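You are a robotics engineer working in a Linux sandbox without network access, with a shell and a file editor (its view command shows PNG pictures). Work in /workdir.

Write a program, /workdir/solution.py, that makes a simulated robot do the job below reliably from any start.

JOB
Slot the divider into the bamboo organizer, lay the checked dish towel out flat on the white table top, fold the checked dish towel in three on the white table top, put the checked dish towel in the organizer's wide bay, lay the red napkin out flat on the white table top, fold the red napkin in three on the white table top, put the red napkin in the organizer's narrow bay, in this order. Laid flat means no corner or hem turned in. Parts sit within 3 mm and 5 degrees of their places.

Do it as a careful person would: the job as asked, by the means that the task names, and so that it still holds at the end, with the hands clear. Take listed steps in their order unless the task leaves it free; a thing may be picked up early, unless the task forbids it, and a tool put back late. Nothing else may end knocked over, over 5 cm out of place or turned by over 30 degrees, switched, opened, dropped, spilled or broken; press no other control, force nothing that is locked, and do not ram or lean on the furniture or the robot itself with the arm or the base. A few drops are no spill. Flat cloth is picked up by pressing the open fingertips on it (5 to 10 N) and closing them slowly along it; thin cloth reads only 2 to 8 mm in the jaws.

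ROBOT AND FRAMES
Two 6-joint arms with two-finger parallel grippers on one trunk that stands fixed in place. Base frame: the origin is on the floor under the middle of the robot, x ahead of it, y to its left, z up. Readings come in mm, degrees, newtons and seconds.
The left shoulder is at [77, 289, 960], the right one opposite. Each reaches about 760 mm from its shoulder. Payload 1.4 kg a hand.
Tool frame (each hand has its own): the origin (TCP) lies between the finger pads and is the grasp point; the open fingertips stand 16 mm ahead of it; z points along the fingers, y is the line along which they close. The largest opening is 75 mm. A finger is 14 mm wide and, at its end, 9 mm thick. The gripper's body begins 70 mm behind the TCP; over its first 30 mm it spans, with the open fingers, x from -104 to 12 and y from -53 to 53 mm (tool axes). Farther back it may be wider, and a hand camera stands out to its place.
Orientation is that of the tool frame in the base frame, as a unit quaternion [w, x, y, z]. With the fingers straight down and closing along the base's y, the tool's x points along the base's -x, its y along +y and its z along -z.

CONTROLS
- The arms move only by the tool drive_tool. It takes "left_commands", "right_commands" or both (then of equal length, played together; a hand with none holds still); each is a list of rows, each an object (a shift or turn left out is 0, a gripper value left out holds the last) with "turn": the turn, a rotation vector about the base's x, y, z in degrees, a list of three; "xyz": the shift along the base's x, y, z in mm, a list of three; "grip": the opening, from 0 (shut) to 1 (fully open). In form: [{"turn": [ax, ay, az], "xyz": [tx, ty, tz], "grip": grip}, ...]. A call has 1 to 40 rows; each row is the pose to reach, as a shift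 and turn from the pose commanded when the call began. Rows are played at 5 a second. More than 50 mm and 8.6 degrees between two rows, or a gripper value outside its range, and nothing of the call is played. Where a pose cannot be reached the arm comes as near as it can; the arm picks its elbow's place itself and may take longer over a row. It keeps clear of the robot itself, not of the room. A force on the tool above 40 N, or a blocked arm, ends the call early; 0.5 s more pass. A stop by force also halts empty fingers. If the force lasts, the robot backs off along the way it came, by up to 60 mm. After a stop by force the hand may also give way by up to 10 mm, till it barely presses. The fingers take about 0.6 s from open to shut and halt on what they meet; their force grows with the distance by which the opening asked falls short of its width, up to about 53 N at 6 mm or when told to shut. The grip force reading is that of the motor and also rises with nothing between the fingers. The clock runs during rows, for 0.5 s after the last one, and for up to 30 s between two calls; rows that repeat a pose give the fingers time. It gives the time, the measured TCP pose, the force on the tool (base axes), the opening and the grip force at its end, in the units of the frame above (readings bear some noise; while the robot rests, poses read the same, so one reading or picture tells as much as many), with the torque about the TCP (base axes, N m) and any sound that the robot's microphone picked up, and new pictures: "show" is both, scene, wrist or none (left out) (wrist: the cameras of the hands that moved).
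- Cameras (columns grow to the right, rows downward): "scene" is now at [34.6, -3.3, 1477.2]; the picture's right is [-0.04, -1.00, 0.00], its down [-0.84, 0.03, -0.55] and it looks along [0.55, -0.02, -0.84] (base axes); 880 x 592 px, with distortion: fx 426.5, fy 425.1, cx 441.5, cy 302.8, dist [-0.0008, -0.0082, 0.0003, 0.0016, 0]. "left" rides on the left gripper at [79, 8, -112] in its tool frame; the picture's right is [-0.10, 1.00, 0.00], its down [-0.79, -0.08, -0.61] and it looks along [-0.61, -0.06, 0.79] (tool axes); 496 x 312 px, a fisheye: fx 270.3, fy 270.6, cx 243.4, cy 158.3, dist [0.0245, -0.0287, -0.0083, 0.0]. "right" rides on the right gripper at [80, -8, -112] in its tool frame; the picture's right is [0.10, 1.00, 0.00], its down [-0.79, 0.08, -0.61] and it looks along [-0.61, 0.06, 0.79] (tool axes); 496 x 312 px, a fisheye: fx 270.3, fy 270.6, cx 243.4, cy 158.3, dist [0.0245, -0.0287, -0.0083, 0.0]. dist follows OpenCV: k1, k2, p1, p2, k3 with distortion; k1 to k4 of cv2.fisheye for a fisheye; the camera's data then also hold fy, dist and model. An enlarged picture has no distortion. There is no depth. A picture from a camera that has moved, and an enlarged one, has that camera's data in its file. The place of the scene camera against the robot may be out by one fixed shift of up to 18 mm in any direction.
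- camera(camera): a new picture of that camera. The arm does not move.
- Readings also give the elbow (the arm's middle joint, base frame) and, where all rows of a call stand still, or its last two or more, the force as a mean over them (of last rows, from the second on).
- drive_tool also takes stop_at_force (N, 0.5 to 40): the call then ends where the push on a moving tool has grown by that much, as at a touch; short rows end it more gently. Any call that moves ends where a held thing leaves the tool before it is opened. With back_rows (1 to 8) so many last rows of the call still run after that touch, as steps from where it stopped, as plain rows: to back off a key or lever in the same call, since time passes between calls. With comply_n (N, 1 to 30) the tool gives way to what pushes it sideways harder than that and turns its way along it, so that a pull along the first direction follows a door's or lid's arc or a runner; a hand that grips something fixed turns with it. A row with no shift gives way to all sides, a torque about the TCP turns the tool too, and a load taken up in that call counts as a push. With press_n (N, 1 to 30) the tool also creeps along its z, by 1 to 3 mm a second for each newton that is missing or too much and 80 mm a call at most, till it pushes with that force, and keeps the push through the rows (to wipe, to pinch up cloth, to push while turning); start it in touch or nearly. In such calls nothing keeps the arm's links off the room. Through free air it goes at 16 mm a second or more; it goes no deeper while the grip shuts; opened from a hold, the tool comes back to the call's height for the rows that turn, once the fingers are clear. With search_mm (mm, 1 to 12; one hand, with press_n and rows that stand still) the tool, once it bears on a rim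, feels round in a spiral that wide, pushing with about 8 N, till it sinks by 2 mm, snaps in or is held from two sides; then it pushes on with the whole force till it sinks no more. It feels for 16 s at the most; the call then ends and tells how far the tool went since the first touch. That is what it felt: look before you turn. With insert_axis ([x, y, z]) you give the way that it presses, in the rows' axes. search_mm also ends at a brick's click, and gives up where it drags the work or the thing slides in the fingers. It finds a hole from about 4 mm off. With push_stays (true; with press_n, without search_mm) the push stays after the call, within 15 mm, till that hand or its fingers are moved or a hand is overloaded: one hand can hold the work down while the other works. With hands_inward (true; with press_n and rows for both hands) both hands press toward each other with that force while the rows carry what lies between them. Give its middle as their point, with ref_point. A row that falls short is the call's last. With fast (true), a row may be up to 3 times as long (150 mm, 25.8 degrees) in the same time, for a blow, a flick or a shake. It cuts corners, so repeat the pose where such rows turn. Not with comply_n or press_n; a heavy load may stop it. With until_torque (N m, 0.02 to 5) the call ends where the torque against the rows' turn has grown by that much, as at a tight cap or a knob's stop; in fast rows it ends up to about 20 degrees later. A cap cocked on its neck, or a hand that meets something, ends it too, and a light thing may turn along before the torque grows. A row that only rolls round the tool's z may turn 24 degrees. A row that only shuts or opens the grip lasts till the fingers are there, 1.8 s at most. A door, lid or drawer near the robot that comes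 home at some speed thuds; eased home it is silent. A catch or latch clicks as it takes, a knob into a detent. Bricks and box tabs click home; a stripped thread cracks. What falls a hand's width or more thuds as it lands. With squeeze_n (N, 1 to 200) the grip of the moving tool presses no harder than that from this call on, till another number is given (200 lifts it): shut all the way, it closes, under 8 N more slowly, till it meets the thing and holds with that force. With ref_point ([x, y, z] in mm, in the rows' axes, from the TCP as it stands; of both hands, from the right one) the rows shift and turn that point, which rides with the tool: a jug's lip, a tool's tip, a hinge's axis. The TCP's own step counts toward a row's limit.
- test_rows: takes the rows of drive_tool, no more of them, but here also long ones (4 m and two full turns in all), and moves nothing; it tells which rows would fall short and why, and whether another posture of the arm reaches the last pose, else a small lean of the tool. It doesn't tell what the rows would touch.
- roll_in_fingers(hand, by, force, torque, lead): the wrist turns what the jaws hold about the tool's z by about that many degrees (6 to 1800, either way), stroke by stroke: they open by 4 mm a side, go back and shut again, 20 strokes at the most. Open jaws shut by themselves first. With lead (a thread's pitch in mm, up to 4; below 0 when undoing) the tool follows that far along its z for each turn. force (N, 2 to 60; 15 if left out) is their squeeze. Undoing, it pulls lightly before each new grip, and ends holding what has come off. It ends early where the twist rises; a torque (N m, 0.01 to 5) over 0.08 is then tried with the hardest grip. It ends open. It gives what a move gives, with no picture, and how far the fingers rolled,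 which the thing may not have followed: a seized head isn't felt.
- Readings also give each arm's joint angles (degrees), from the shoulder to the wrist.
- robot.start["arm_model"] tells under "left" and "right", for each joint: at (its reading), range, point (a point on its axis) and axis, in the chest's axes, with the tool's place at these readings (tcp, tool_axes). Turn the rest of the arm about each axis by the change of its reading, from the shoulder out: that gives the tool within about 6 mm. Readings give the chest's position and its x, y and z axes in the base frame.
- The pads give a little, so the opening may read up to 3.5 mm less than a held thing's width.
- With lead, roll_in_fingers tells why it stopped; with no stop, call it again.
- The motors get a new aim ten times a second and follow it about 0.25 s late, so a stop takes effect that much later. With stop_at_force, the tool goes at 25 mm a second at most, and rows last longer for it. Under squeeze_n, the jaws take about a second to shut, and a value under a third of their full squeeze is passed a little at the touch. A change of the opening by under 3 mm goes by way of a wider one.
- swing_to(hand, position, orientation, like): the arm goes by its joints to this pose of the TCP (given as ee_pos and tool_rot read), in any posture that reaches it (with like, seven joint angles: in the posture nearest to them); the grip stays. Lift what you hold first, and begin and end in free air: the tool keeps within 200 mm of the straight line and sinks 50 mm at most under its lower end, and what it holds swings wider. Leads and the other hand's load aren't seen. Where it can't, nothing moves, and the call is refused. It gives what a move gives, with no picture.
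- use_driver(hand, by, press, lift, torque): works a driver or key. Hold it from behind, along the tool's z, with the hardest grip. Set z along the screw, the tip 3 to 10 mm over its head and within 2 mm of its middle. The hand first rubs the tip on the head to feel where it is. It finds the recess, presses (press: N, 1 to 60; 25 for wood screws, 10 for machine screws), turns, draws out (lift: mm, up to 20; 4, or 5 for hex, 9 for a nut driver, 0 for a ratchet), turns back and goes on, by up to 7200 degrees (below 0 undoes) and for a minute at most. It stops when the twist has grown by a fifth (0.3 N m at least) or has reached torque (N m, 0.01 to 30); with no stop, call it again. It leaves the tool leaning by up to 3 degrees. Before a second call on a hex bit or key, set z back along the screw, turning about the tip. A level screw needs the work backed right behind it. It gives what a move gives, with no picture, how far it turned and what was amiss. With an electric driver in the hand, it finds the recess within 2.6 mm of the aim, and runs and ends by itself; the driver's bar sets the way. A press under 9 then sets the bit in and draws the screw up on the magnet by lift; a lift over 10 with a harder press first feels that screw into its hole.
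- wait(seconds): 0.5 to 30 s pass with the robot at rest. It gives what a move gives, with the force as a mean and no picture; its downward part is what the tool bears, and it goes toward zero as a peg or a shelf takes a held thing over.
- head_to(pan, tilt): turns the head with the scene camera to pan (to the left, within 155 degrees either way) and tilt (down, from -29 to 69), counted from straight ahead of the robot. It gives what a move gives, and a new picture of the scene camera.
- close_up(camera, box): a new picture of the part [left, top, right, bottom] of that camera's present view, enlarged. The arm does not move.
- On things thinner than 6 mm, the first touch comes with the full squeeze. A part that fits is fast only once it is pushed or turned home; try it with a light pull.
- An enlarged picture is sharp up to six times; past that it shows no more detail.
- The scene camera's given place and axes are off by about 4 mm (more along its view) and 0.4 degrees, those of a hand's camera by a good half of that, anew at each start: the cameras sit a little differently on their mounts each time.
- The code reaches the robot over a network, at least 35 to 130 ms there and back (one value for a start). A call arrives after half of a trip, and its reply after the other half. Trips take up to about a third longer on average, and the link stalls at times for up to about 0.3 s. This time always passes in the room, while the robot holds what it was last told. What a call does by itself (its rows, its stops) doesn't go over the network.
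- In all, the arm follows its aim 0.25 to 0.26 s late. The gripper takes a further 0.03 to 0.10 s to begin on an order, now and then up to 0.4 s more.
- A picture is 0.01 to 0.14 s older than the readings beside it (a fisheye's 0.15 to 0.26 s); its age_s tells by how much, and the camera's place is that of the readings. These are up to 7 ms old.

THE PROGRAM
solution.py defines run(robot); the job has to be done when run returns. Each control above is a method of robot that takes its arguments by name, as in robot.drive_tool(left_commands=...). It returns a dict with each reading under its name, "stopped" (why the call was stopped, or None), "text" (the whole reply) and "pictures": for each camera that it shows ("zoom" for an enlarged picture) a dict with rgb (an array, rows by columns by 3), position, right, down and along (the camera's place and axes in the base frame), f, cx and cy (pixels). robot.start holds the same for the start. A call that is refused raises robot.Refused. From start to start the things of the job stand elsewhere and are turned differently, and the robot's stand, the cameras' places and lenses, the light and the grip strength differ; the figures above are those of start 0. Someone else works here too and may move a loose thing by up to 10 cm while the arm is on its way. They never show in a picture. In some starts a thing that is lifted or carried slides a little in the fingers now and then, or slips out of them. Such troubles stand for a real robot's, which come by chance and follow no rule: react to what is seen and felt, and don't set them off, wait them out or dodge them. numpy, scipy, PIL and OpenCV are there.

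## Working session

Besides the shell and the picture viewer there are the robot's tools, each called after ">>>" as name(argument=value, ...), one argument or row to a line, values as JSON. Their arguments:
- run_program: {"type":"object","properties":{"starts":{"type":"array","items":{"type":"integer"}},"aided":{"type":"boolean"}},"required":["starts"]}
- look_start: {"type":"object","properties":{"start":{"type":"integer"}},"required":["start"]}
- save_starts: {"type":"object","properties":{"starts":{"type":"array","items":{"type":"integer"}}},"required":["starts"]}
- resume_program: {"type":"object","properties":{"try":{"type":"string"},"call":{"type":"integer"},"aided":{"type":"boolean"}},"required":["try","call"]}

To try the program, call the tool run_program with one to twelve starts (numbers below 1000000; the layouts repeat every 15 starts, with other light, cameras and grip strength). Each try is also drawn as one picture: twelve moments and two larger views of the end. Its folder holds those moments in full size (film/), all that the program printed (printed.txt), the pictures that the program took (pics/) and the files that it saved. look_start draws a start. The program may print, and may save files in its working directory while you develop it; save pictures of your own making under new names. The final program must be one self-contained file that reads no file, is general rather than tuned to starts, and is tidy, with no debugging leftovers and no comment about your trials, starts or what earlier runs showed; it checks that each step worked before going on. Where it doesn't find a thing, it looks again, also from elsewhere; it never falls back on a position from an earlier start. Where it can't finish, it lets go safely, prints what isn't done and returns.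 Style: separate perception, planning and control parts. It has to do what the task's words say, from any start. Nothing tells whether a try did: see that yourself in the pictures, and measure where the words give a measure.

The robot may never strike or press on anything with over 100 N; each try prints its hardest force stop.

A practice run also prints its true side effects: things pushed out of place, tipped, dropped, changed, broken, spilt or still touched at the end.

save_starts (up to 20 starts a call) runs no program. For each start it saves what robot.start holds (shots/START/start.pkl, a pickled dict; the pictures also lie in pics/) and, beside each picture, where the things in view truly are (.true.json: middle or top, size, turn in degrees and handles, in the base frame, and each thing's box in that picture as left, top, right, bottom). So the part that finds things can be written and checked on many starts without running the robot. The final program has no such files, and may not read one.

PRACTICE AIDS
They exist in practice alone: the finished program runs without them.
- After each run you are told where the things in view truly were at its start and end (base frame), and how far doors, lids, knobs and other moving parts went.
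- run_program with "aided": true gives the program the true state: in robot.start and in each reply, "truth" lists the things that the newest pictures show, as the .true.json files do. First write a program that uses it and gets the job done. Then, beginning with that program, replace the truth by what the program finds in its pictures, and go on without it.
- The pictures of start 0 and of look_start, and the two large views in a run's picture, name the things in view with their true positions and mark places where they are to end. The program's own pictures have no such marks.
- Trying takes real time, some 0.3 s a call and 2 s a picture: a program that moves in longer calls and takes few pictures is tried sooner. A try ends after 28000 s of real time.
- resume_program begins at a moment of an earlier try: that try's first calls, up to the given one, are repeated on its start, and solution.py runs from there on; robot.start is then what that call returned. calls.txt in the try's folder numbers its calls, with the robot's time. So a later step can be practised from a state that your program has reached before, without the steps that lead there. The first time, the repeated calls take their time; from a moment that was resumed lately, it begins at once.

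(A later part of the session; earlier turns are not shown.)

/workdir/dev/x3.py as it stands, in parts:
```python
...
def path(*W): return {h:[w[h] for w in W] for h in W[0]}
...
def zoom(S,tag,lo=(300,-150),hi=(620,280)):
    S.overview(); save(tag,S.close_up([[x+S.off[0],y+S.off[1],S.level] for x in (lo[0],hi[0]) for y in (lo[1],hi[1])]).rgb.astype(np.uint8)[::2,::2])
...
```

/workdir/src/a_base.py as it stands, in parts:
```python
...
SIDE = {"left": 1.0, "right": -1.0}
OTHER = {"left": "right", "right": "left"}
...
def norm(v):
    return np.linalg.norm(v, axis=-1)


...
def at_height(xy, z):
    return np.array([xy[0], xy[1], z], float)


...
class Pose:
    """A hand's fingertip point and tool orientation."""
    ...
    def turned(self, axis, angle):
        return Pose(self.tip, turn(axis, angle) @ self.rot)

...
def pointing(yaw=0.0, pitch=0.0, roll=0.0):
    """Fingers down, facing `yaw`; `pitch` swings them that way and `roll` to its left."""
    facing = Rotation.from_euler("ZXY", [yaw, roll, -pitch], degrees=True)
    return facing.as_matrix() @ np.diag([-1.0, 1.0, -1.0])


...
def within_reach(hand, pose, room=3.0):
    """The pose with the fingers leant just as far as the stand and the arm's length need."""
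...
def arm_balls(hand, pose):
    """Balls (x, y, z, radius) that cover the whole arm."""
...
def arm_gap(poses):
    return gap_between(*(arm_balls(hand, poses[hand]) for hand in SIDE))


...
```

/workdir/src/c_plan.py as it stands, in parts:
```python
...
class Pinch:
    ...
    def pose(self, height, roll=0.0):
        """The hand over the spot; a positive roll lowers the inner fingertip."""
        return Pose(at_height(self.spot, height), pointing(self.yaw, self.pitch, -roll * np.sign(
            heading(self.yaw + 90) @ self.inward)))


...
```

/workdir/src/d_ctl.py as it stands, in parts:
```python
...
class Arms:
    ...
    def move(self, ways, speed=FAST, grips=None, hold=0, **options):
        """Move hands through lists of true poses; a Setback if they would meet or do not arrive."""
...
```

```bash
cd /workdir; cat src/c_plan.py src/e_job.py dev/dbg.py dev/mk.sh dev/sh.py
```

```text
# ---------------------------------------------------------------------------------------------
# Planning
# ---------------------------------------------------------------------------------------------

CORNER_INSET, CORNER_WIDTH = 15.0, 44.0


@dataclass
class Pinch:
    """Open fingertips come down about `spot`; the outer one then scoops the edge along `inward`."""
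    hand: str
    spot: np.ndarray
    inward: np.ndarray
    yaw: float
    pitch: float
    width: float = CORNER_WIDTH
    thickness: float = 0.0
    cost: float = 0.0

    def pose(self, height, roll=0.0):
        """The hand over the spot; a positive roll lowers the inner fingertip."""
        return Pose(at_height(self.spot, height), pointing(self.yaw, self.pitch, -roll * np.sign(
            heading(self.yaw + 90) @ self.inward)))


def pinch_options(hand, spot, inward, level, obstacles, least_pitch=0.0, slant=45.0, **shape):
    """The ways in which a hand can pinch at a spot, the easiest first."""
    options = []
    for skew, side in product(np.arange(-slant, slant + 1, 15.0), (-90, 90)):
        axis = bearing(inward) + skew
        for pitch in np.arange(least_pitch, 38.5, 6.0):
            pinch = Pinch(hand, np.asarray(spot, float), heading(axis), wrap(axis + side), pitch, **shape)
            pose = pinch.pose(level)
            if min(joint_room(hand, pose), joint_room(hand, pinch.pose(level + 25)), stand_room(pose)) < 6:
                continue
            room = min([box.distance(hand_points(pose, pinch.width)).min() for box in obstacles], default=99)
            if room > 7:
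                twist = wrap(pinch.yaw - azimuth(hand, spot))
                pinch.cost = (skew / 40) ** 2 + ((pitch - 18) / 25) ** 2 + (twist / 100) ** 4 + max(20 - room, 0) / 8
                options.append(pinch)
    return sorted(options, key=lambda pinch: pinch.cost)


def best_pair(options, level):
    """One pinch for each hand, such that the arms keep well apart; gives the cost and the pinches."""
    balls = {hand: [arm_balls(hand, pinch.pose(level + 10)) for pinch in options[hand]] for hand in SIDE}
    best = np.inf, None
    for (left, left_balls), (right, right_balls) in product(*(zip(options[hand], balls[hand]) for hand in SIDE)):
        if left.cost + right.cost < best[0]:
            gap = gap_between(left_balls, right_balls)
            cost = left.cost + right.cost + (max(45 - gap, 0) / 18) ** 2
            if gap > 18 and cost < best[0]:
                best = cost, {"left": left, "right": right}
    return best


def fold_ways(held, crease, inward, level, landing, near_hand, rise=0.7):
    """Arcs that carry the held corners over the crease to their mirror places, `landing` above the table."""
    ways = {}
    for hand, pose in held.items():
        reach = (crease - pose.tip[:2]) @ inward
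        goal = pose.tip[:2] + 2 * reach * inward
        facing = azimuth(hand, goal) + (0 if hand == near_hand else wrap(-40 * SIDE[hand] - azimuth(hand, goal)))
        ways[hand] = []
        for angle in np.linspace(0, np.pi, 9)[1:]:
            share = (1 - np.cos(angle)) / 2
            place = at_height(pose.tip[:2] + share * (goal - pose.tip[:2]),
                              level + 8 + rise * reach * np.sin(angle) + (landing - 8) * angle / np.pi)
            end = Pose(place, pointing(facing, 36 + 14 * np.sin(angle) if hand == near_hand else 10))
            ways[hand].append(Pose(place, pose.toward(end, min(1.0, 2 * angle / np.pi)).rot))
    return ways


class Station:
    """The robot at its table: looks, and keeps what it has found."""
    GAZE = (0.0, 56.0)

    def __init__(self, robot):
        self.arms = Arms(robot)
        self.level = 740.0
        self.organizer = None
        self.scene = None

    def overview(self):
        self.scene = Picture(self.arms.call("camera", camera="scene")["pictures"]["scene"])
        return self.scene

    def close_up(self, points, margin=10):
        pixels = self.scene.project(np.array(points, float))
        size = self.scene.rgb.shape[1::-1]
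        box = np.r_[np.maximum(pixels.min(0) - margin, 0), np.minimum(pixels.max(0) + margin, size)]
        return Picture(self.arms.call("close_up", camera="scene", box=[int(v) for v in box])["pictures"]["zoom"])

    def whole_view(self):
        return TopView(self.overview(), (200, -650), (950, 600), self.level, 3.0)

    def find_organizer(self):
        view = self.whole_view()
        patches = [least_rectangle(line) for line in view.outlines(view.morph(view.wood, cv2.MORPH_OPEN, 45), 40000)]
        patches = [patch for patch in patches if norm(patch[1] - ORGANIZER_SIZE[:2] - 20) < 70]
        if not patches:
            raise Setback("the organizer is not in view")
        centre, _, yaw = patches[0]
        centre = centre - 0.03 * (centre - self.scene.origin[:2])
        picture = self.close_up(Box.standing(centre, self.level, yaw, ORGANIZER_SIZE + 20).corners())
        fits = [fit_boxes(picture, lambda v: [Box.standing(v[:2], v[3], v[2], ORGANIZER_SIZE)],
                          [*centre, wrap(yaw + quarter, 180), self.level], [20, 20, 5, 15], 30) for quarter in (0, 90)]
        values, agreeing = max(fits, key=lambda fit: fit[1])
        if agreeing < 600:
            raise Setback("the organizer's outline is not clear")
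        self.organizer = Box.standing(values[:2], values[3], values[2], ORGANIZER_SIZE)
        self.level = values[3]

    def free_spot(self, wish):
        """The bare place on the table nearest to `wish`."""
        view = self.whole_view()
        bare = view.seen & (np.abs(view.warm) < 0.2) & (view.light > -0.7)
        places = view.points[view.morph(view.morph(bare, cv2.MORPH_CLOSE, 3), cv2.MORPH_ERODE, 36)][:, :2]
        if not len(places):
            raise Setback("there is no bare place on the table")
        return places[np.argmin(norm(places - wish))]

    def calibrate(self, hand):
        """Learn the arm's errors from its camera's views of the organizer and a touch on the table."""
        arms, centre, views = self.arms, self.organizer.centre, []
        spot = self.free_spot([360, 130 * SIDE[hand] + 50])
        if norm(centre - FOOT[hand]) < 600:
            stands = [(-155, 0, 250, 0, 8), (-35, 0, 160, 0, 0), (-90, 110, 170, -25, 0), (-10, 220, 130, -75, 0)]
        else:
            stands = [(-130, 340, 170, -60, 20), (0, 320, 130, -85, 20), (-5, 220, 130, -70, 30), (-90, 200, 190, -55, 35)]
        for x, y, height, yaw, pitch in stands:
            tip = at_height(centre[:2] + [x, y], self.level + height)
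            arms.move({hand: [Pose(tip, pointing(yaw, pitch))]}, grips={hand: 0}, hold=1)
            views.append((arms.reading(hand), arms.hand_picture(hand)))
        fit_arm_errors(arms.errors[hand], views, [], self.organizer)
        down = Pose(at_height(spot, self.level), pointing(azimuth(hand, spot)))
        arms.move({hand: [down.shifted(UP * 130), down.shifted(UP * 22)]}, [FAST, CARRY])
        arms.touch_down([hand], 7)
        fit_arm_errors(arms.errors[hand], views, [arms.reading(hand)], self.organizer)
        arms.shift({hand: UP * 15})
        arms.park([hand], self.level + 130)

    def find_cloth(self, cloth):
        view = self.whole_view()
        lines = view.outlines(view.cloth_mask(cloth), 2500)
        if not lines:
            raise Setback(f"the {cloth.name} is not in view")
        low, high = lines[0].min(0) - 30, lines[0].max(0) + 30
        picture = self.close_up([[x, y, self.level] for x in (low[0], high[0]) for y in (low[1], high[1])], 0)
        view = TopView(picture, low, high, self.level + 1)
        lines = view.outlines(view.cloth_mask(cloth), 2500)
        if not lines:
            raise Setback(f"the {cloth.name} is not clear in the picture")
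        self.picture = picture
        return Sighting(cloth, view, lines[0])


# ---- dev hooks
import os,re,time,pickle,traceback
from PIL import Image
np.set_printoptions(precision=1,suppress=True,linewidth=220)
START=int(re.search(r'start(\d+)',os.getcwd()).group(1)) if re.search(r'start(\d+)',os.getcwd()) else 0
D=dict(n=0,t=0,t0=time.time(),k=0,truth={})
def log(*a):
    with open('log.txt','a') as f: print(f"[{D['n']} t={D['t']:.0f}]",*[round(float(x),2) if isinstance(x,(float,np.floating)) else x for x in a],file=f)
_call=Arms.call
def call(self,control,**a):
    r=_call(self,control,**a); D['n']+=1; D['t']=self.state['time']; D['arms']=self
    for t in r.get('truth',[]) or []: D['truth'][t['name']]=t
    if control=='drive_tool':
        for l in r['text'].split('\n'):
            if not any(k in l for k in ('time:','_ee_pos','_tool_rot','wrist_force','ft_torque','_opening','finger_force','joint angles','_elbow','chest','head pan','mean force','joints allow','stops so far','truth','picture','as was asked')): log('   !',l[:170])
    return r
Arms.call=call
def truth(name):
    for k,t in D['truth'].items():
        if name in k: return t
def save(tag,im):
    D['k']+=1; Image.fromarray(np.ascontiguousarray(im)).save(f"d{D['k']:03d}_{D['n']}_{tag}.jpg",quality=88)
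def top_rgb(pic,v):
    px=pic.project(v.points).astype(np.float32); return cv2.remap(pic.rgb,px[...,0],px[...,1],cv2.INTER_LINEAR).astype(np.uint8)[::-1,::-1].copy()
def draw(pic,s,marks=()):
    v=s.view; im=top_rgb(pic,v); H,W=im.shape[:2]; P=lambda p:(int(round(W-1-(p[1]-v.low[1]))),int(round(H-1-(p[0]-v.low[0]))))
    for p in s.line[::4]: cv2.circle(im,P(p),0,(0,255,0),-1)
    for c in s.corners:
        cv2.circle(im,P(c.point),3,(255,0,255),1); cv2.putText(im,f'{c.flaw:.1f}',P(c.point+c.outward*14+[0,10]),0,0.4,(255,0,0),1)
    return im
_find=Station.find_cloth
def find_cloth(self,cloth):
    s=_find(self,cloth); save('look',draw(self.picture,s)); t=truth(cloth.name)
    log('look',cloth.name[:3],'cover',s.cover,'c',s.centre,'sides',s.sides,'yaw',s.yaw,'| true',*([np.array(t['corners']).astype(int).tolist(),t['top_z']] if t else [])); return s
Station.find_cloth=find_cloth
def snap(arms,hand,tag):
    save(tag+hand[0],arms.call('camera',camera=hand)['pictures'][hand]['rgb'][20:230,90:400])
def guarded(f):
    def run(robot):
        try: f(robot)
        except Exception: log(traceback.format_exc()[-900:]); print('EXC')
        log('end real',time.time()-D['t0'])
    return run
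def variant():
    import fcntl
    with open('/workdir/dev/queue.txt','r+') as f:
        fcntl.flock(f,fcntl.LOCK_EX); L=f.read().strip().split('\n'); f.seek(0); f.truncate(); f.write('\n'.join(L[1:]))
    log(L[0]); return eval('dict('+L[0]+')')
#!/bin/bash
# solution.py = src parts + the given dev files
cd /workdir; cat src/[a-z]_*.py > solution.py; for f in "$@"; do cat dev/$f >> solution.py; done; python3 -m py_compile solution.py && date
import sys,glob,os,re
from PIL import Image, ImageDraw
# sh.py run regex cols cellw cellh [starts]  -> one row group per start
run,rx,cols,w,h=sys.argv[1],sys.argv[2],*map(int,sys.argv[3:6]); starts=sys.argv[6:]
dirs=[f'/workdir/runs/{run}_start{s}' for s in starts] or sorted(glob.glob(f'/workdir/runs/{run}_start*'),key=lambda d:int(d.split('start')[1]))
cells=[]
for d in dirs:
    fs=[f for f in sorted(glob.glob(d+'/d*.jpg')) if re.search(rx,os.path.basename(f))]
    a,b=(os.environ.get('R','0:999').split(':')); fs=fs[int(a):int(b) if b else None]
    cells+=fs+([None]*(-len(fs)%cols) if not os.environ.get('PACK') else [])
S=Image.new('RGB',(cols*w,h*((len(cells)+cols-1)//cols))); D=ImageDraw.Draw(S)
for k,f in enumerate(cells):
    if not f: continue
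    im=Image.open(f); s=min(w/im.width,h/im.height); S.paste(im.resize((int(im.width*s),int(im.height*s)),Image.LANCZOS),(k%cols*w,k//cols*h))
    t=f.split('start')[1].split('/')[0]+' '+os.path.basename(f)[5:-4]; D.rectangle([k%cols*w,k//cols*h,k%cols*w+6*len(t),k//cols*h+11],fill=0); D.text((k%cols*w+1,k//cols*h),t,fill=(0,255,0))
S.save('/workdir/dev/s.png'); print(S.size)
```

```bash
cd /workdir; cat dev/x3.py dev/x6.py
```

```text
_fa=fit_arm_errors
def fit_arm_errors(e,v,t,o):
    if t: log('touch err',e.correct(t[0]).tip[2]-o.foot)
    _fa(e,v,t,o); log('cal',e.hand,e.values)
def approach(S,G,entry=95):
    A=S.arms; hover={h:g.pose(S.level+22+g.thickness) for h,g in G.items()}; grips={h:g.width for h,g in G.items()}
    if all(norm(A.pose(h).tip[:2]-g.spot)<40 for h,g in G.items()): return A.move({h:[hover[h]] for h in G},CARRY,grips=grips,hold=3)
    for high in (entry,50):
      for out in (0,90):
        W={}
        for h,g in G.items():
            top=hover[h].shifted(-hover[h].rot[:,2]*(high-22)/hover[h].rot[2,2]*-1)
            if stand_room(top)<8: top=hover[h].shifted(UP*(high-22))
            side=at_height(heading(azimuth(h,g.spot)+90*SIDE[h])*out,25 if out else 0)
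            W[h]=[top.shifted(side),top,hover[h]]
        if A.keeps_apart(A.route(W,FAST)):
            log('approach',high,out); return A.move(W,[FAST,CARRY,CARRY],grips=grips,hold=1)
    raise Setback('no way in')
def pinch(S,seen,G,press=7,anchor=1.0,lift=10,roll=0.0):
    A=S.arms; roll,anchor=[v if isinstance(v,dict) else {h:v for h in G} for v in (roll,anchor)]; at=lambda h,z: G[h].pose(S.level+z,roll[h])
    for h in G: A.errors[h].trim[:2]=0
    approach(S,G); M={}
    for h,g in G.items():
        M[h]=match_views(seen,A.hand_picture(h),A.pose(h),A.opening(h),g.spot,S.level+1+g.thickness)
        if M[h][1]>0.7: A.errors[h].trim[:2]-=M[h][0]
    A.move({h:[at(h,10+G[h].thickness),at(h,4+G[h].thickness/2)] for h in G},[60,SLOW]); A.touch_down(G,press); info={}
    for h,g in G.items():
        z=A.pose(h).tip[2]-S.level-1-6*np.sin(np.radians(g.pitch))
        lever=1000*np.dot(A.state[h+'_ft_torque'],unit(np.cross(at_height(g.inward,0),UP)))/max(A.force(h)[2],4)
        info[h]=('shift',M[h][0],'like',M[h][1],'z',z,'lever',round(lever),'F',A.force(h)[2],'err',A.pose(h).tip[:2]-g.spot)
        if not g.thickness: A.errors[h].trim[2]-=0.6*np.clip(z,-4,4)
    ks=np.array([0.8,0.6,0.4,0.2,0,0]); rows={}
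    for h,g in G.items():
        p=A.reading(h); ax=at_height(g.inward,0); rows[h]=[p.shifted(ax*anchor[h]*g.width/2*(1-k)+ax*0.3*i) for i,k in enumerate(ks)]
    A.play(rows,{h:G[h].width*ks for h in G},press_n=press,insert_axis=[0,0,-1])
    if any(A.opening(h)>4 for h in G): A.stand(G,2,{h:0 for h in G})
    o={h:A.opening(h) for h in G}
    try: A.shift({h:UP*lift for h in G},30)
    except Setback as e: log('  ',e)
    for h,g in G.items(): log('pinch',h,g.spot.round(),round(g.yaw),g.pitch,'roll',roll[h],*info[h],'open',o[h],A.opening(h))
    D['info']=info; return {h:A.opening(h)>0.45 for h in G}
def grasp(S,seen,G,**kw):
    roll={h:-1.0 for h in G}
    for n in range(4):
        ok=pinch(S,seen,G,roll=roll,**kw); G={h:v for h,v in G.items() if not ok[h]}
        if not G: return
        for h in G: roll[h]-=1.5*np.sign(D['info'][h][7])
    raise Setback('pinch')
def setup(robot):
    S=Station(robot); A=S.arms
    A.park(SIDE,0,grips={h:0 for h in SIDE}); A.call('head_to',pan=0,tilt=56); S.find_organizer(); log('org',S.organizer.centre,S.organizer.yaw,S.level)
    for h in SIDE: S.calibrate(h)
    S.off=S.organizer.centre[:2]-[485,-322]; keep(S)
    return S
def keep(S): pickle.dump({k:v for k,v in vars(S).items() if k not in('arms','scene','picture','organizer')}|dict(org=vars(S.organizer),err={h:vars(e) for h,e in S.arms.errors.items()}),open('state.pkl','wb'))
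def restore(robot,f):
    S=Station(robot); d=pickle.load(open(f,'rb')); S.organizer=Box(**d.pop('org'))
    for h,e in d.pop('err').items(): vars(S.arms.errors[h]).update(e)
    vars(S).update(d); return S
def pair(S,x,y,z,span,yaws,pitch):
    return {h:Pose(np.array([x+S.off[0],y+S.off[1]+SIDE[h]*span/2,S.level+z]),pointing(yaws[h],pitch)) for h in SIDE}
def path(*W): return {h:[w[h] for w in W] for h in W[0]}
def span(A): return norm(A.pose('left').tip-A.pose('right').tip)
def lay(S,yc,full,V,far=560,hang=256,skew=0):
    A=S.arms; s=min(span(A),full-50); yaws={h:-SIDE[h]*40 for h in SIDE}; P=lambda x,z,s,p=15: pair(S,x,yc,z,s,yaws,p)
    s=max(s,205); up=P(400,120,s,25); A.move(path({h:Pose(up[h].tip,A.pose(h).rot) for h in SIDE},P(400,hang+30,s,25)),150)
    while s<full+6:
        s=min(s+35,full-12) if s<full-13 else s+8
        A.move(path(P(400,hang+30,s,25)),SLOW,hold=1); pull=A.force('right')[1]-A.force('left')[1]
        if pull>7: break
    log(f'   span {s:.0f} {span(A):.0f} pull {pull:.1f}')
    save('hang',S.overview().rgb.astype(np.uint8)[60:400,190:700])
    s=span(A)-V.get('slack',6)
    A.move(path(P(280,hang-10,s),P(280,hang/2,s)),150,hold=1)
    end=P(far,8,s); end['left']=end['left'].shifted([-skew,0,0]); mid={h:end[h].shifted([-25,0,10]) for h in SIDE}
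    A.move(path(P(380,45,s),mid,end),[CARRY,CARRY,50])
    A.stand(SIDE,2,{h:24 for h in SIDE}); sw=V.get('lsw',0)
    if sw: A.move({h:[A.pose(h).shifted([sw*.7,sw*.7*SIDE[h],0]),A.pose(h).shifted([sw*.7+5,(sw*.7+5)*SIDE[h],30])] for h in SIDE},60)
    else: A.shift({h:np.array([10,6*SIDE[h],30]) for h in SIDE},60)
    A.park(SIDE,S.level+120)
def grab_pair(S,seen,targets,old=False):
    C={h:min(seen.corners,key=lambda c:norm(c.point-targets[h])) for h in SIDE}
    cost,G=best_pair({h:pinch_options(h,c.point-c.outward*15,-c.outward,S.level,[S.organizer]) for h,c in C.items()},S.level)
    if old: G={h:Pinch(h,C[h].point-C[h].outward*13,heading(y+90*SIDE[h]),y,27) for h,y in (('left',0),('right',35))}
    log('cost',cost,'gap',arm_gap({h:g.pose(S.level) for h,g in G.items()}))
    grasp(S,seen,G,anchor=0 if old else 1)
def zoom(S,tag,lo=(300,-150),hi=(620,280)):
    S.overview(); save(tag,S.close_up([[x+S.off[0],y+S.off[1],S.level] for x in (lo[0],hi[0]) for y in (lo[1],hi[1])]).rgb.astype(np.uint8)[::2,::2])
def fold(S,seen,side,flap,V,landing):
    A=S.arms; sh=Sheet(seen.line); log('sheet',sh.centre-S.off,sh.yaw,sh.depth,sh.span); inward=-side*sh.across
    near='right' if side>0 else 'left'; O={}
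    for h in SIDE:
        e=-1 if h==near else 1; p=sh.point(e*sh.depth/2,side*sh.span/2); d=unit(inward-e*sh.ahead)
        c=min(seen.corners,key=lambda c:norm(c.point-p))
        if norm(c.point-p)<15 and c.flaw<3: p=c.point
        for _ in range(20):
            if seen.depth(p+d*15)>8.5: break
            p=p+d
        O[h]=pinch_options(h,p+d*15,d,S.level,[S.organizer],least_pitch=32 if h==near else 0)
    cost,G=best_pair(O,S.level); log('cost',cost,'gap',arm_gap({h:g.pose(S.level) for h,g in G.items()}))
    grasp(S,seen,G)
    crease=sh.point(0,side*(sh.span/2-flap(sh)))
    W=fold_ways({h:A.pose(h) for h in SIDE},crease,inward,S.level,landing,near,V.get('h',0.7))
    A.move(W,90); zoom(S,'end')
    A.stand(SIDE,2,{h:24 for h in SIDE}); sw=V.get('sw',10)
    A.move({h:[A.pose(h).shifted(at_height(inward*sw,2)),A.pose(h).shifted(at_height(inward*(sw+8),35))] for h in SIDE},60)
    A.move({h:[A.pose(h).shifted(at_height(heading(azimuth(h,A.pose(h).tip)+90*SIDE[h])*60,25)-A.pose(h).rot[:,2]*50)] for h in SIDE},CARRY)
    A.park(SIDE,S.level+120)
def stow(S,seen,V,bay_y=-260):
    A=S.arms; sh=Sheet(seen.line); log('sheet',sh.centre-S.off,sh.yaw,sh.depth,sh.span); h='right'; ins=V.get('tin',14); w=V.get('tw',50)
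    spot=sh.point(-sh.depth/2+ins,0); g=pinch_options(h,spot,sh.ahead,S.level,[],slant=0,width=w,thickness=8)[0]; yaw=g.yaw; an=V.get('ta',1)
    grasp(S,seen,{h:g},press=V.get('tp',8),anchor=an); snap(A,h,'stack')
    p=A.pose(h).tip; L=sh.depth-ins-w/2+10; T2=V.get('T')==2; Y=-90 if T2 else 90; P=lambda x,y,z: Pose(np.array([x+S.off[0],y+S.off[1],S.level+z]),pointing(Y))
    A.move({h:[Pose(p+at_height(sh.ahead*40,L*0.45),pointing(yaw)),Pose(p+at_height(sh.ahead*140,L+85)-[0,50,0],pointing(90))]},100,hold=2); zoom(S,'hung',(450,-200),(800,200))
    if T2:
        A.move({h:[Pose(P(400,-120,L+85).tip,pointing(0)),P(295,bay_y,L+85),P(295,bay_y,L*0.6+45)]},100,hold=3); zoom(S,'over',(300,-480),(700,-150))
        A.move({h:[P(400,bay_y,80),P(350+L,bay_y,22),P(356+L,bay_y,14)]},80); zoom(S,'in',(320,-480),(680,-160))
    else:
        A.move({h:[P(600,bay_y,L+85)]},100,hold=5); zoom(S,'over',(450,-480),(900,-150))
        x1=370+L; W=[P(600,bay_y,L+22),P(585,bay_y,L)]+[P(x1-L*t-6,bay_y,14+L*(1-t)*k) for t,k in ((0.5,1.05),(0.85,1.05))]+[P(370,bay_y,14)]
        A.move({h:W},70); zoom(S,'in',(320,-480),(680,-160))
    A.stand([h],2,{h:22}); A.shift({h:np.array([0,0,70])},60); A.park([h],S.level+120); zoom(S,'done',(320,-480),(680,-160)); log(truth('towel'))
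def lever(A,h,g): return 1000*np.dot(A.state[h+'_ft_torque'],unit(np.cross(at_height(g.inward,0),UP)))/max(A.force(h)[2],4)
def pinch2(S,seen,G,P,press=7,level=0,first=None,look=True):
    A=S.arms; at=lambda h,z: G[h].pose(S.level+z,P[h].get('roll',0))
    if look:
        for h in G: A.errors[h].trim[:2]=0
    approach(S,G); M={h:(0,0) for h in G}
    for h,g in G.items():
        if not look: break
        M[h]=match_views(seen,A.hand_picture(h),A.pose(h),A.opening(h),g.spot,S.level+1+g.thickness)
        if M[h][1]>0.6: A.errors[h].trim[:2]-=M[h][0]
    A.move({h:[at(h,10+G[h].thickness),at(h,4+G[h].thickness/2)] for h in G},[60,SLOW]); A.touch_down(G,first or press); L={h:[round(lever(A,h,G[h]))] for h in G}
    for size in (1.5,1.0,0.6)[:level]:
        rows={h:[A.reading(h).turned(np.cross(at_height(g.inward,0),UP),size*np.clip(lever(A,h,g)/(g.width/2+3),-1,1))]*2 for h,g in G.items()}
        A.play(rows,press_n=first or press,insert_axis=[0,0,-1])
        for h in G: L[h].append(round(lever(A,h,G[h])))
    for h,g in G.items():
        z=A.pose(h).tip[2]-S.level-1-6*np.sin(np.radians(g.pitch))
        if not g.thickness: A.errors[h].trim[2]-=0.6*np.clip(z,-4,4)
    ks=np.array([0.8,0.6,0.4,0.2,0,0]); rows={}
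    for h,g in G.items():
        p=A.reading(h); ax=at_height(g.inward,0); rows[h]=[p.shifted(ax*P[h].get('an',0)*g.width/2*(1-k)+ax*0.3*i) for i,k in enumerate(ks)]
    A.play(rows,{h:np.maximum(G[h].width*ks,P[h].get('floor',0)) for h in G},press_n=press,insert_axis=[0,0,-1])
    if any(A.opening(h)>6 for h in G): A.stand(G,2,{h:P[h].get('floor',0) for h in G})
    o={h:A.opening(h) for h in G}
    try: A.shift({h:UP*12 for h in G},30)
    except Setback as e: log('  ',e)
    ok={h:A.opening(h)>0.45 for h in G}
    for h,g in G.items(): log('RES',dict(P[h],h=h[0],w=g.width,pitch=int(g.pitch),press=press,first=first,level=level,ok=int(ok[h]),open=A.opening(h),o0=o[h],F=A.state[h+'_finger_force'],lever=L[h],like=round(M[h][1],2)))
    D['lever']={h:L[h][-1] for h in G}
    return ok
def unpinch(S,W,press=6,inward=None,an=None):
    A=S.arms; A.touch_down(W,press); ks=np.array([0.2,0.4,0.6,0.8,1,1,1]); rows={}
    for h in W:
        p=A.reading(h); ax=unit(p.rot[:,1]*[1,1,0]); ax*=np.sign(ax[:2]@inward[h]) if inward else 0
        rows[h]=[p.shifted(-ax*(an[h] if an else 0)*W[h]/2*k+ax*0.3*i) for i,k in enumerate(ks)]
    A.play(rows,{h:W[h]*ks for h in W},press_n=press,insert_axis=[0,0,-1])
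    A.shift({h:UP*30 for h in W},60)
KINDS=dict(scoop=dict(skew=0,ins=15,w=44,an=1,roll=-1),tail=dict(skew=0,ins=29,w=38,an=1),tail30=dict(skew=0,ins=24,w=30,an=1),tail0=dict(skew=0,ins=30,w=40,an=0),cross=dict(skew=90,ins=27,w=36,an=0),crossout=dict(skew=90,ins=15,w=44,an=0),
  soft=dict(skew=0,ins=15,w=44,an=1,roll=-1,floor=1.0),small=dict(skew=0,ins=9,w=30,an=1,roll=-1))
def options(S,h,c,k,least=0):
    k=KINDS[k]; spot=c.point-c.outward*k['ins']; o=[]
    for sk in ((-15,0,15) if k['skew']==0 else (75,90,105)): o+=pinch_options(h,spot,heading(bearing(-c.outward)+sk),S.level,[S.organizer],least,0,width=k['w'])
    return sorted(o,key=lambda p:p.cost)
def grasp2(S,seen,G,P,**kw):
    P={h:dict(P[h]) for h in G}
    for n in range(4):
        ok=pinch2(S,seen,G,P,**kw); G={h:v for h,v in G.items() if not ok[h]}
        if not G: return True
        for h in G: P[h]['roll']=P[h].get('roll',0)-1.2*np.sign(D['lever'][h]); P[h]['n']=n+1
        unpinch(S,{h:G[h].width for h in G},inward={h:G[h].inward for h in G},an={h:P[h].get('an',0) for h in G})
    return False
def lay2(S,yc,full,P,far=560,hang=256,skew=0,extra=0):
    A=S.arms; s=min(span(A),full-50); yaws={h:-SIDE[h]*40 for h in SIDE}
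    if P['skew']: yaws={h:SIDE[h]*35 for h in SIDE}
    Q=lambda x,z,s,p=15: pair(S,x,yc,z,s,yaws,p)
    s=max(s,205); up=Q(400,120,s,25); A.move(path({h:Pose(up[h].tip,A.pose(h).rot) for h in SIDE},Q(400,hang+30,s,25)),150)
    while s<full+10:
        s=min(s+35,full-42) if s<full-43 else s+8
        A.move(path(Q(400,hang+30,s,25)),SLOW,hold=1); pull=A.force('right')[1]-A.force('left')[1]
        if pull>7: break
    log(f'   span {s:.0f} {span(A):.0f} pull {pull:.1f}')
    save('hang',S.overview().rgb.astype(np.uint8)[60:400,190:700])
    s=span(A)-6
    A.move(path(Q(280,hang-10,s),Q(280,hang/2,s)),150,hold=1)
    end=Q(far,8,s); end['left']=end['left'].shifted([-skew,0,0]); mid={h:end[h].shifted([-25,0,10]) for h in SIDE}
    A.move(path(Q(380,45,s),mid,end),[CARRY,CARRY,50])
    for h in SIDE: snap(A,h,'land')
    unpinch(S,{h:P['w']+extra for h in SIDE},inward={h:np.array([-1,-SIDE[h]]) for h in SIDE},an={h:P['an'] for h in SIDE})
    A.park(SIDE,S.level+120)
def crops(S,seen,tag,ends):
    sh=Sheet(seen.line)
    for e in ends:
        for h in SIDE:
            p=sh.point(e*(sh.depth/2-15),SIDE[h]*(sh.span/2-15)); save('C'+tag+h[0],S.close_up([[p[0]+a,p[1]+b,S.level] for a in (-38,38) for b in (-38,38)],0).rgb.astype(np.uint8)[::2,::2])
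```

```bash
cd /workdir; cat dev/x7.py dev/x8.py dev/x9.py
```

```text
GR=dict(scoop=dict(a=10.6,b=10.6,skew=45,w=44,an=1,roll=-1),edge=dict(a=17,b=11,skew=0,w=46,an=1,roll=-1),pleat=dict(a=33,b=12,skew=0,w=50,an=1,roll=-1),
        pleat2=dict(a=45,b=12,skew=0,w=56,an=0,roll=0),pleat3=dict(a=38,b=9,skew=0,w=56,an=0.5,roll=-0.5),cross=dict(a=10,b=10,skew=-45,w=40,an=0,roll=0))
def edge_options(S,h,point,along,side,k,least=24):
    k=GR[k]; spot=point+along*k['a']+side*k['b']; o=[]; sg=np.sign(leftward(along)@side)
    for sk in (-15,0,15):
        for p in pinch_options(h,spot,heading(bearing(along)+sg*k['skew']+sk),S.level,[S.organizer],least,0,width=k['w']):
            p.cost+=(sk/15)**2*0.3-((p.pitch-18)/25)**2+((p.pitch-31)/15)**2; p.along=along; o.append(p)
    return sorted(o,key=lambda p:p.cost)
def take_edge(S,seen,C,k):
    O={}
    for h in SIDE:
        p,e=C[h]; e=sorted(e,key=lambda v:v[1]*SIDE[h]); O[h]=edge_options(S,h,p,e[0],e[1],k)
        for g in O[h]: g.air=wrap(g.yaw-SIDE[h]*90-bearing(g.along))
        O[h]=[g for g in O[h] if abs(g.air)<85]
    cost,G=best_pair(O,S.level)
    if G is None:
        g=O['left'][0]; aside=Pose(at_height(g.spot,S.level+14),pointing(g.air,20,-25))
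        o=[r for r in O['right'] if arm_gap({'left':aside,'right':r.pose(S.level+10)})>15]
        if not o: raise Setback('no pair')
        G={'left':g,'right':o[0]}; log('take seq',k,{h:(round(g.yaw),round(g.air),g.pitch) for h,g in G.items()})
        if not grasp2(S,seen,{'left':g},{'left':dict(GR[k],k=k)}): raise Setback('pinch')
        S.arms.move({'left':[aside]},CARRY)
        if not grasp2(S,seen,{'right':o[0]},{'right':dict(GR[k],k=k)}): raise Setback('pinch')
        return G
    log('take',k,cost,{h:(round(g.yaw),round(g.air),g.pitch) for h,g in G.items()})
    if not grasp2(S,seen,G,{h:dict(GR[k],k=k) for h in SIDE}): raise Setback('pinch')
    return G
def lay3(S,G,k,back,predrag=0,yc=62,full=384,hang=256,near=306,drag=15):
    A=S.arms; K=GR[k]; full-=2*K['a']; s=max(min(span(A),full-30),205); yaws={h:G[h].air for h in SIDE}
    Q=lambda x,z,s,p=20: pair(S,x,yc,z,s,yaws,p)
    up=Q(430,120,s); A.move(path({h:Pose(up[h].tip,A.pose(h).rot) for h in SIDE},Q(420,hang+30,s)),150)
    while s<full+10:
        s=min(s+35,full-56) if s<full-57 else s+8
        A.move(path(Q(420,hang+30,s)),SLOW,hold=1); pull=A.force('right')[1]-A.force('left')[1]
        if pull>7: break
    log(f'   span {s:.0f} {span(A):.0f} pull {pull:.1f}')
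    save('hang',S.overview().rgb.astype(np.uint8)[60:400,190:700]); s=span(A)-5; b=K['b']; far=near+260
    if predrag or not back:
        A.move(path(Q(280,hang-10,s),Q(280,hang/2,s)),150,hold=1)
        A.move(path(Q(380,45,s,28),Q(far-b-25,18,s,30),Q(far-b,8,s,30)),[CARRY,CARRY,50])
    if back:
        A.move(path(Q(far+drag-60,hang-40,s),Q(far+drag,hang+12,s)),130,hold=4)
        A.move(path(Q(far+drag-12,hang-22,s),Q(near+b+50,45,s,28),Q(near+b+12,14,s,30),Q(near+b,8,s,30)),[60,CARRY,80,50])
    unpinch(S,{h:K['w']+4 for h in SIDE},inward={h:np.array([0.3 if back else -0.3,-SIDE[h]]) for h in SIDE},an={h:1 if K['skew']>=0 else 0 for h in SIDE})
    A.park(SIDE,S.level+120)
def ridge(S,seen,sh,across,way,V):
    A=S.arms; w=V.get('w',56); b=V.get('b',13); best=np.inf,None
    for near in SIDE:
        O={}
        for h in SIDE:
            e=-1 if h==near else 1; p=sh.point(e*sh.depth/2,across)
            for _ in range(60):
                d=seen.depth(p)
                if abs(d-b)<1: break
                p=p-e*sh.ahead*np.sign(b-d)
            O[h]=[g for g in pinch_options(h,p,sh.across*np.sign(way[-1][0]-way[-3][0]),S.level,[S.organizer],2,30,width=w) if abs(g.yaw)<60]
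            for g in O[h]: g.cost=((g.pitch-28)/25)**2+((g.yaw-sh.yaw)/25)**2
        c=best_pair(O,S.level)
        if c[0]<best[0]: best=c
        if c[1] and len(way)>6: break
    G=best[1]
    if G is None: raise Setback('no ridge pair')
    log('ridge',best[0],{h:(g.spot.round(),round(g.yaw),g.pitch) for h,g in G.items()},arm_gap({h:g.pose(S.level) for h,g in G.items()}))
    if not grasp2(S,seen,G,{h:dict(k='ridge',an=0,roll=0) for h in SIDE}): raise Setback('pinch')
    mid=np.mean([g.spot for g in G.values()],0); out={h:unit(g.spot-mid) for h,g in G.items()}
    W=lambda pts:{h:[Pose(at_height(g.spot+out[h]*V.get('taut',2)+sh.across*a,S.level+z),g.pose(0).rot) for a,z in pts] for h,g in G.items()}
    A.move(W(way[:3]),90,hold=3); zoom(S,'top')
    A.move(W(way[3:]),90); a,z=way[-1]; sg=np.sign(a-way[-3][0])
    A.stand(SIDE,2,{h:20 for h in SIDE}); sw=V.get('sw',30)
    A.move(W([(a+sg*sw,z),(a+sg*(sw+4),z+35)]),60)
    A.move({h:[A.pose(h).shifted(at_height(heading(azimuth(h,A.pose(h).tip)+90*SIDE[h])*60,25)-A.pose(h).rot[:,2]*50)] for h in SIDE},CARRY)
    A.park(SIDE,S.level+120)
def stow2(S,seen,V,bay_y=-260):
    A=S.arms; sh=Sheet(seen.line); log('sheet',sh.centre-S.off,sh.yaw,sh.depth,sh.span); h='right'; ins=V.get('tin',25); w=V.get('tw',70); far=V.get('far')
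    if far: g=min([g for g in pinch_options(h,sh.point(sh.depth/2-ins,0),sh.across,S.level,[],20,0,width=w,thickness=8) if abs(g.yaw)<60],key=lambda g:abs(g.pitch-32))
    else: g=min([g for g in pinch_options(h,sh.point(-sh.depth/2+ins,0),sh.ahead,S.level,[],0,0,width=w,thickness=8) if g.yaw>0],key=lambda g:abs(g.pitch-V.get('tpi',18)))
    for n in range(3):
        pinch2(S,seen,{h:g},{h:dict(k='stack',an=V.get('ta',1),roll=V.get('tr',-1)-n)},press=V.get('tp',8)+4*n)
        if A.opening(h)>4.5 or n==2: break
        unpinch(S,{h:w},inward={h:g.inward},an={h:V.get('ta',1)})
    snap(A,h,'stack'); p=A.pose(h).tip; L=sh.depth-(ins if far else ins+w/2-15); Y=0 if far else -90; P=lambda x,y,z,Y=Y: Pose(np.array([x+S.off[0],y+S.off[1],S.level+z]),pointing(Y,15 if far else 0))
    sg=-1 if far else 1
    A.move({h:[Pose(p+at_height(sh.ahead*40*sg,L*0.45),pointing(g.yaw,10)),Pose(p+at_height(sh.ahead*140*sg,L+85)-[0,30,0],pointing(g.yaw,10))]},100,hold=2)
    A.move({h:[P(400,-120,L+85,0),P(290,bay_y,L+85),P(290,bay_y,L*0.6+45)]},100,hold=3); zoom(S,'over',(300,-480),(700,-150))
    A.move({h:[P(400,bay_y,80),P(350+L,bay_y,22),P(356+L,bay_y,14)]},80)
    unpinch(S,{h:w*0.8},inward={h:np.array([-1,0.1])},an={h:0 if far else 0.7}); A.shift({h:UP*40},60); A.park([h],S.level+120); zoom(S,'done',(320,-480),(680,-160)); log(truth('towel'))
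@guarded
def run(robot):
    A=Arms(robot); A.park(SIDE,0); rng=np.random.default_rng(START); out=[]
    for n in range(260):
        h=['left','right'][n%2]; o=A.reading(h)
        while True:
            p=Pose(np.array([rng.uniform(270,370),-SIDE[h]*rng.uniform(-220,240),740+rng.choice([5,30,90,180,280])]),pointing(rng.uniform(-60,60)-SIDE[h]*20,rng.uniform(10,50),rng.uniform(-10,10)))
            if joint_room(h,p)>4: break
        mid=Pose(np.array([420,p.tip[1]*0.5+SIDE[h]*100,900.]),p.rot)
        rows=[{"xyz":(q.tcp-o.tcp).tolist(),"turn":turn_between(o.rot,q.rot).tolist()} for q in (p,)]
        try: r=robot.test_rows(**{h+'_commands':rows})['text']
        except robot.Refused as e: r='REF '+str(e)
        out.append((h,p.tip,p.rot,r))
    pickle.dump(out,open('probe.pkl','wb'))
@guarded
def run(robot):
    V=variant(); S=restore(robot,f"/workdir/runs/{V['st']}/state.pkl"); A=S.arms; A.call('wait',seconds=0.5); keep(S)
    seen=S.find_cloth(TOWEL); sh=Sheet(seen.line); log('sheet',sh.centre-S.off,sh.yaw,sh.depth,sh.span)
    if V.get('Z'):
        ridge(S,seen,sh,64,[(10,15),(30,25),(10,75),(-50,100),(-100,95),(-150,60),(-180,25),(-190,16)],V); seen=S.find_cloth(TOWEL)
    else:
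        ridge(S,seen,sh,64,[(-10,40),(-50,95),(-100,118),(-85,95),(-10,30),(10,12)],V); seen=S.find_cloth(TOWEL); sh=Sheet(seen.line); log('sheet',sh.centre-S.off,sh.yaw,sh.depth,sh.span)
        ridge(S,seen,sh,-sh.span/2+122,[(15,40),(55,90),(100,110),(88,90),(25,35),(5,15)],V); seen=S.find_cloth(TOWEL)
    stow2(S,seen,V)
```

```bash
cd /workdir; cat src/a_base.py src/b_see.py src/c_plan.py > /tmp/m.py; cat > dev/t12.py <<'E'
import sys; sys.path.insert(0,'/tmp')
from m import *
np.set_printoptions(precision=0,suppress=True,linewidth=200)
def who(P):
    a,b=(arm_balls(h,P[h]) for h in SIDE); d=norm(a[:,None,:3]-b[None,:,:3])-a[:,None,3]-b[None,:,3]; return np.unravel_index(d.argmin(),d.shape)
for near in SIDE:
  print(near,'near')
  for y,z in [(135,0),(165,25),(145,75),(85,100),(35,118),(-15,60),(-55,16),(-110,100)]:
    far=OTHER[near]; s=SIDE[far]
    row=[]
    for (yn,pn,rn),(yf,pf,rf) in [((13*s,26,0),(-2*s,20,0)),((15*s,35,0),(-10*s,20,0)),((15*s,35,0),(-10*s,10,0)),((25*s,40,0),(-15*s,10,0)),((15*s,35,15*s),(-10*s,20,-15*s))]:
        P={near:Pose(np.array([319,y,740.+z]),pointing(yn,pn,rn)),far:Pose(np.array([558,y,740.+z]),pointing(yf,pf,rf))}
        P={h:within_reach(h,P[h]) for h in P}
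        row.append(f"{arm_gap(P):4.0f}{tuple(int(v) for v in who(P))}")
    print(y,z,*row)
E
python3 dev/t12.py
```

```text
left near
135 0   37(14, 10)   55(14, 10)   64(20, 23)   89(20, 23)   83(20, 23)
165 25   42(14, 11)   62(14, 10)   71(20, 23)   90(16, 23)   88(20, 23)
145 75   37(14, 10)   65(14, 10)   74(20, 23)   89(16, 23)   86(20, 23)
85 100   29(14, 9)   56(14, 9)   67(14, 9)   87(20, 23)   80(20, 23)
35 118   20(14, 9)   47(14, 8)   55(14, 8)   77(14, 8)   78(20, 23)
-15 60   28(14, 8)   42(14, 8)   46(14, 5)   66(14, 5)   76(20, 23)
-55 16   41(19, 23)   50(14, 5)   26(14, 5)   47(14, 5)   76(20, 23)
-110 100    7(14, 5)   11(14, 5)   -8(14, 5)   12(14, 5)   75(14, 5)
right near
135 0   41(23, 20)   56(23, 20)   12(4, 14)   22(4, 14)   76(23, 19)
165 25   38(4, 11)   48(4, 14)    0(4, 14)    7(4, 14)   76(23, 19)
145 75   27(4, 14)   19(4, 14)  -22(4, 14)   -6(4, 14)   71(4, 14)
85 100    3(5, 14)   10(5, 14)    1(5, 14)   22(5, 14)   78(23, 19)
35 118   12(8, 14)   23(5, 14)   32(5, 14)   53(5, 14)   78(23, 19)
-15 60   33(8, 14)   42(8, 14)   48(8, 14)   77(8, 14)   76(23, 19)
-55 16   37(9, 14)   53(9, 14)   58(23, 19)   81(23, 20)   76(23, 19)
-110 100   31(10, 14)   63(9, 14)   73(23, 19)   90(23, 16)   83(23, 19)
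```

```bash
cd /workdir; python3 - <<'E'
s=open('src/c_plan.py').read()
i=s.index('def fold_ways')
s=s[:i]+'''def leant_apart(ways, gap=22.0):
    """The waypoints with each hand leant to its own side just as far as the arms need to pass each other."""
    def leant(poses, lean):
        return {hand: pose.turned([1, 0, 0], -SIDE[hand] * lean) for hand, pose in poses.items()}

    steps = [dict(zip(ways, poses)) for poses in zip(*ways.values())]
    leans = [next((lean for lean in range(0, 30, 3) if arm_gap(
        {hand: within_reach(hand, pose) for hand, pose in leant(poses, lean).items()}) > gap), 30) for poses in steps]
    steps = [leant(poses, lean) for poses, lean in zip(steps, ndimage.maximum_filter1d(leans, 3))]
    return {hand: [poses[hand] for poses in steps] for hand in ways}
'''
open('src/c_plan.py','w').write(s)
s=open('dev/x7.py').read()
s=s.replace("W=lambda pts:{h:[Pose(at_height(g.spot+out[h]*V.get('taut',2)+sh.across*a,S.level+z),g.pose(0).rot) for a,z in pts] for h,g in G.items()}","W=lambda pts:leant_apart({h:[Pose(at_height(g.spot+out[h]*V.get('taut',2)+sh.across*a,S.level+z),g.pose(0).rot) for a,z in pts] for h,g in G.items()})")
s=s.replace("A.move(W(way[3:]),90); a,z","A.move(W(way[3:]),90); zoom(S,'land'); a,z")
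open('dev/x7.py','w').write(s)
E
printf "st='019_start10',Z=1\nst='019_start10'\n" > dev/queue.txt; dev/mk.sh dbg.py x3.py x6.py x7.py x9.py
```

```text
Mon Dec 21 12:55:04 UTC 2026
```

>>> resume_program(
  try="019_start10",
  call=96,
  aided=true,
)

```text
start 10: the program ran to its end; ended at 265 s after 55 calls; force stops 0; side effects: none; picture: runs/023_start10/film.png
truly, at the start (base frame, mm): bamboo divider middle [620.0, 13.0, 772.0], turned -94.0 degrees; checked dish towel middle [470.0, 49.0, 759.0]; white table top top [635.0, -22.0, 740.0], turned 90.0 degrees; organizer's wide bay top [485.0, -261.0, 744.0], turned 0.0 degrees; red napkin middle [466.0, 353.0, 762.0]; organizer's narrow bay top [485.0, -407.0, 744.0], turned 0.0 degrees; bamboo organizer middle [485.0, -322.0, 762.0], turned 0.0 degrees; slotted rest middle [620.0, 13.0, 751.0], turned -94.0 degrees
truly, at the end (base frame, mm): bamboo divider middle [620.0, 13.0, 772.0], turned -94.0 degrees; checked dish towel middle [520.0, -266.0, 750.0]; white table top top [635.0, -22.0, 740.0], turned 90.0 degrees; organizer's wide bay top [495.0, -260.0, 744.0], turned 0.0 degrees; red napkin middle [466.0, 354.0, 762.0]; organizer's narrow bay top [494.0, -406.0, 744.0], turned 0.0 degrees; bamboo organizer middle [495.0, -321.0, 762.0], turned 0.0 degrees
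```

>>> resume_program(
  try="019_start10",
  call=96,
  aided=true,
)

```text
start 10: the program ran to its end; ended at 295 s after 65 calls; force stops 0; side effects: none; picture: runs/024_start10/film.png
truly, at the start (base frame, mm): bamboo divider middle [620.0, 13.0, 772.0], turned -94.0 degrees; checked dish towel middle [470.0, 49.0, 759.0]; white table top top [635.0, -22.0, 740.0], turned 90.0 degrees; organizer's wide bay top [485.0, -261.0, 744.0], turned 0.0 degrees; red napkin middle [466.0, 353.0, 762.0]; organizer's narrow bay top [485.0, -407.0, 744.0], turned 0.0 degrees; bamboo organizer middle [485.0, -322.0, 762.0], turned 0.0 degrees; slotted rest middle [620.0, 13.0, 751.0], turned -94.0 degrees
truly, at the end (base frame, mm): bamboo divider middle [620.0, 13.0, 772.0], turned -94.0 degrees; checked dish towel middle [475.0, -250.0, 750.0]; white table top top [635.0, -22.0, 740.0], turned 90.0 degrees; organizer's wide bay top [485.0, -261.0, 744.0], turned 0.0 degrees; red napkin middle [466.0, 354.0, 762.0]; organizer's narrow bay top [485.0, -407.0, 744.0], turned 0.0 degrees; bamboo organizer middle [485.0, -322.0, 762.0], turned 0.0 degrees
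```

```bash
cd /workdir; cut -c1-260 runs/023_start10/log.txt; cut -c1-260 runs/024_start10/log.txt; python3 dev/sh.py '02[34]' '.' 5 380 280
```

```text
[0 t=0] st='019_start10',Z=1
[3 t=164] look che cover 1.02 c [436.9  76.9] sides [386.6 269.7] yaw 87.27 | true [[302, -109, 741], [564, -122, 741], [575, 255, 755], [316, 266, 741]] 755.0
[3 t=164] sheet [441.9  72.5] -2.43 264.27 382.26
[3 t=164] ridge 0.55 {'left': (array([558., 135.]), -2, np.float64(20.0)), 'right': (array([319., 145.]), 13, np.float64(26.0))} 39.85
[3 t=164] approach 95 0
[11 t=189] RES {'k': 'ridge', 'an': 0, 'roll': 0, 'h': 'l', 'w': 56, 'pitch': 20, 'press': 7, 'first': None, 'level': 0, 'ok': 1, 'open': 2.9, 'o0': 2.9, 'F': 6.8, 'lever': [-2], 'like': 0.98}
[11 t=189] RES {'k': 'ridge', 'an': 0, 'roll': 0, 'h': 'r', 'w': 56, 'pitch': 26, 'press': 7, 'first': None, 'level': 0, 'ok': 1, 'open': 2.9, 'o0': 2.9, 'F': 11.4, 'lever': [-16], 'like': 0.97}
[15 t=196]    ! right hand out of reach, approached as far as the arm can: row 14 (row 14: the arm would meet the robot's body; short by 10.0 mm and 1.0 degrees)
[23 t=206] look che cover 0.36 c [431.6  -0.6] sides [275.3 136.2] yaw -1.32 | true [[301, 60, 741], [297, -69, 746], [564, -73, 754], [566, 55, 750]] 758.0
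[23 t=206] sheet [436.2  -4.2] -1.19 268.64 132.21
[23 t=206] approach 95 0
[31 t=220] RES {'k': 'stack', 'an': 1, 'roll': -1, 'h': 'r', 'w': 70, 'pitch': 18, 'press': 8, 'first': None, 'level': 0, 'ok': 1, 'open': 4.4, 'o0': 6.4, 'F': 50.9, 'lever': [7], 'like': 0.93}
[42 t=236] RES {'k': 'stack', 'an': 1, 'roll': -2, 'h': 'r', 'w': 70, 'pitch': 18, 'press': 12, 'first': None, 'level': 0, 'ok': 1, 'open': 7.0, 'o0': 7.7, 'F': 20.9, 'lever': [3], 'like': 0.71}
[50 t=258]    ! right hand out of reach, approached as far as the arm can: row 4 (row 4: the arm can't take that pose from this posture; short by 3.0 mm and 0.0 degrees)
[55 t=264] {'name': 'checked dish towel', 'centre': [520.0, -266.0, 750.0], 'corners': [[390.0, -321.0, 760.0], [643.0, -349.0, 761.0], [644.0, -227.0, 746.0], [407.0, -180.0, 748.0]], 'top_z': 775.0}
[55 t=264] end real 166.74
[0 t=0] st='019_start10'
[3 t=164] look che cover 1.02 c [436.9  76.9] sides [386.6 269.7] yaw 87.27 | true [[302, -109, 741], [564, -122, 741], [575, 255, 755], [316, 266, 741]] 755.0
[3 t=164] sheet [441.9  72.5] -2.43 264.27 382.26
[3 t=164] ridge 0.55 {'left': (array([558., 135.]), -2, np.float64(20.0)), 'right': (array([319., 145.]), 13, np.float64(26.0))} 39.85
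[3 t=164] approach 95 0
[11 t=193] RES {'k': 'ridge', 'an': 0, 'roll': 0, 'h': 'l', 'w': 56, 'pitch': 20, 'press': 7, 'first': None, 'level': 0, 'ok': 1, 'open': 2.6, 'o0': 2.6, 'F': 16.5, 'lever': [5], 'like': 0.98}
[11 t=193] RES {'k': 'ridge', 'an': 0, 'roll': 0, 'h': 'r', 'w': 56, 'pitch': 26, 'press': 7, 'first': None, 'level': 0, 'ok': 1, 'open': 2.8, 'o0': 2.8, 'F': 9.4, 'lever': [18], 'like': 0.97}
[23 t=210] look che cover 0.67 c [438.1  46. ] sides [277.3 252.4] yaw -2.69 | true [[301, -75, 741], [565, -84, 741], [577, 157, 741], [310, 172, 749]] 759.0
[23 t=210] sheet [440.3  41.8] -3.39 266.4 247.69
[23 t=210] ridge 0.71 {'left': (array([551.,  37.]), -3, np.float64(20.0)), 'right': (array([314.,  51.]), -3, np.float64(20.0))} 32.26
[23 t=210] approach 95 0
[31 t=234] RES {'k': 'ridge', 'an': 0, 'roll': 0, 'h': 'l', 'w': 56, 'pitch': 20, 'press': 7, 'first': None, 'level': 0, 'ok': 1, 'open': 2.7, 'o0': 2.7, 'F': 17.3, 'lever': [-34], 'like': 0.92}
[31 t=234] RES {'k': 'ridge', 'an': 0, 'roll': 0, 'h': 'r', 'w': 56, 'pitch': 20, 'press': 7, 'first': None, 'level': 0, 'ok': 1, 'open': 2.6, 'o0': 2.6, 'F': 12.8, 'lever': [-26], 'like': 0.98}
[43 t=250] look che cover 0.36 c [429.7  74.5] sides [281.2 133.6] yaw 6.79 | true [[285, 117, 748], [303, -5, 741], [567, 22, 759], [550, 152, 745]] 759.0
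[43 t=250] sheet [432.7  71.6] 6.38 272.91 129.68
[43 t=250] approach 95 0
[51 t=265] RES {'k': 'stack', 'an': 1, 'roll': -1, 'h': 'r', 'w': 70, 'pitch': 18, 'press': 8, 'first': None, 'level': 0, 'ok': 1, 'open': 7.9, 'o0': 7.8, 'F': 12.8, 'lever': [30], 'like': 0.95}
[65 t=295] {'name': 'checked dish towel', 'centre': [475.0, -250.0, 750.0], 'corners': [[353.0, -181.0, 765.0], [349.0, -318.0, 761.0], [602.0, -311.0, 746.0], [612.0, -207.0, 759.0]], 'top_z': 781.0}
[65 t=295] end real 197.28
(1900, 1120)
```

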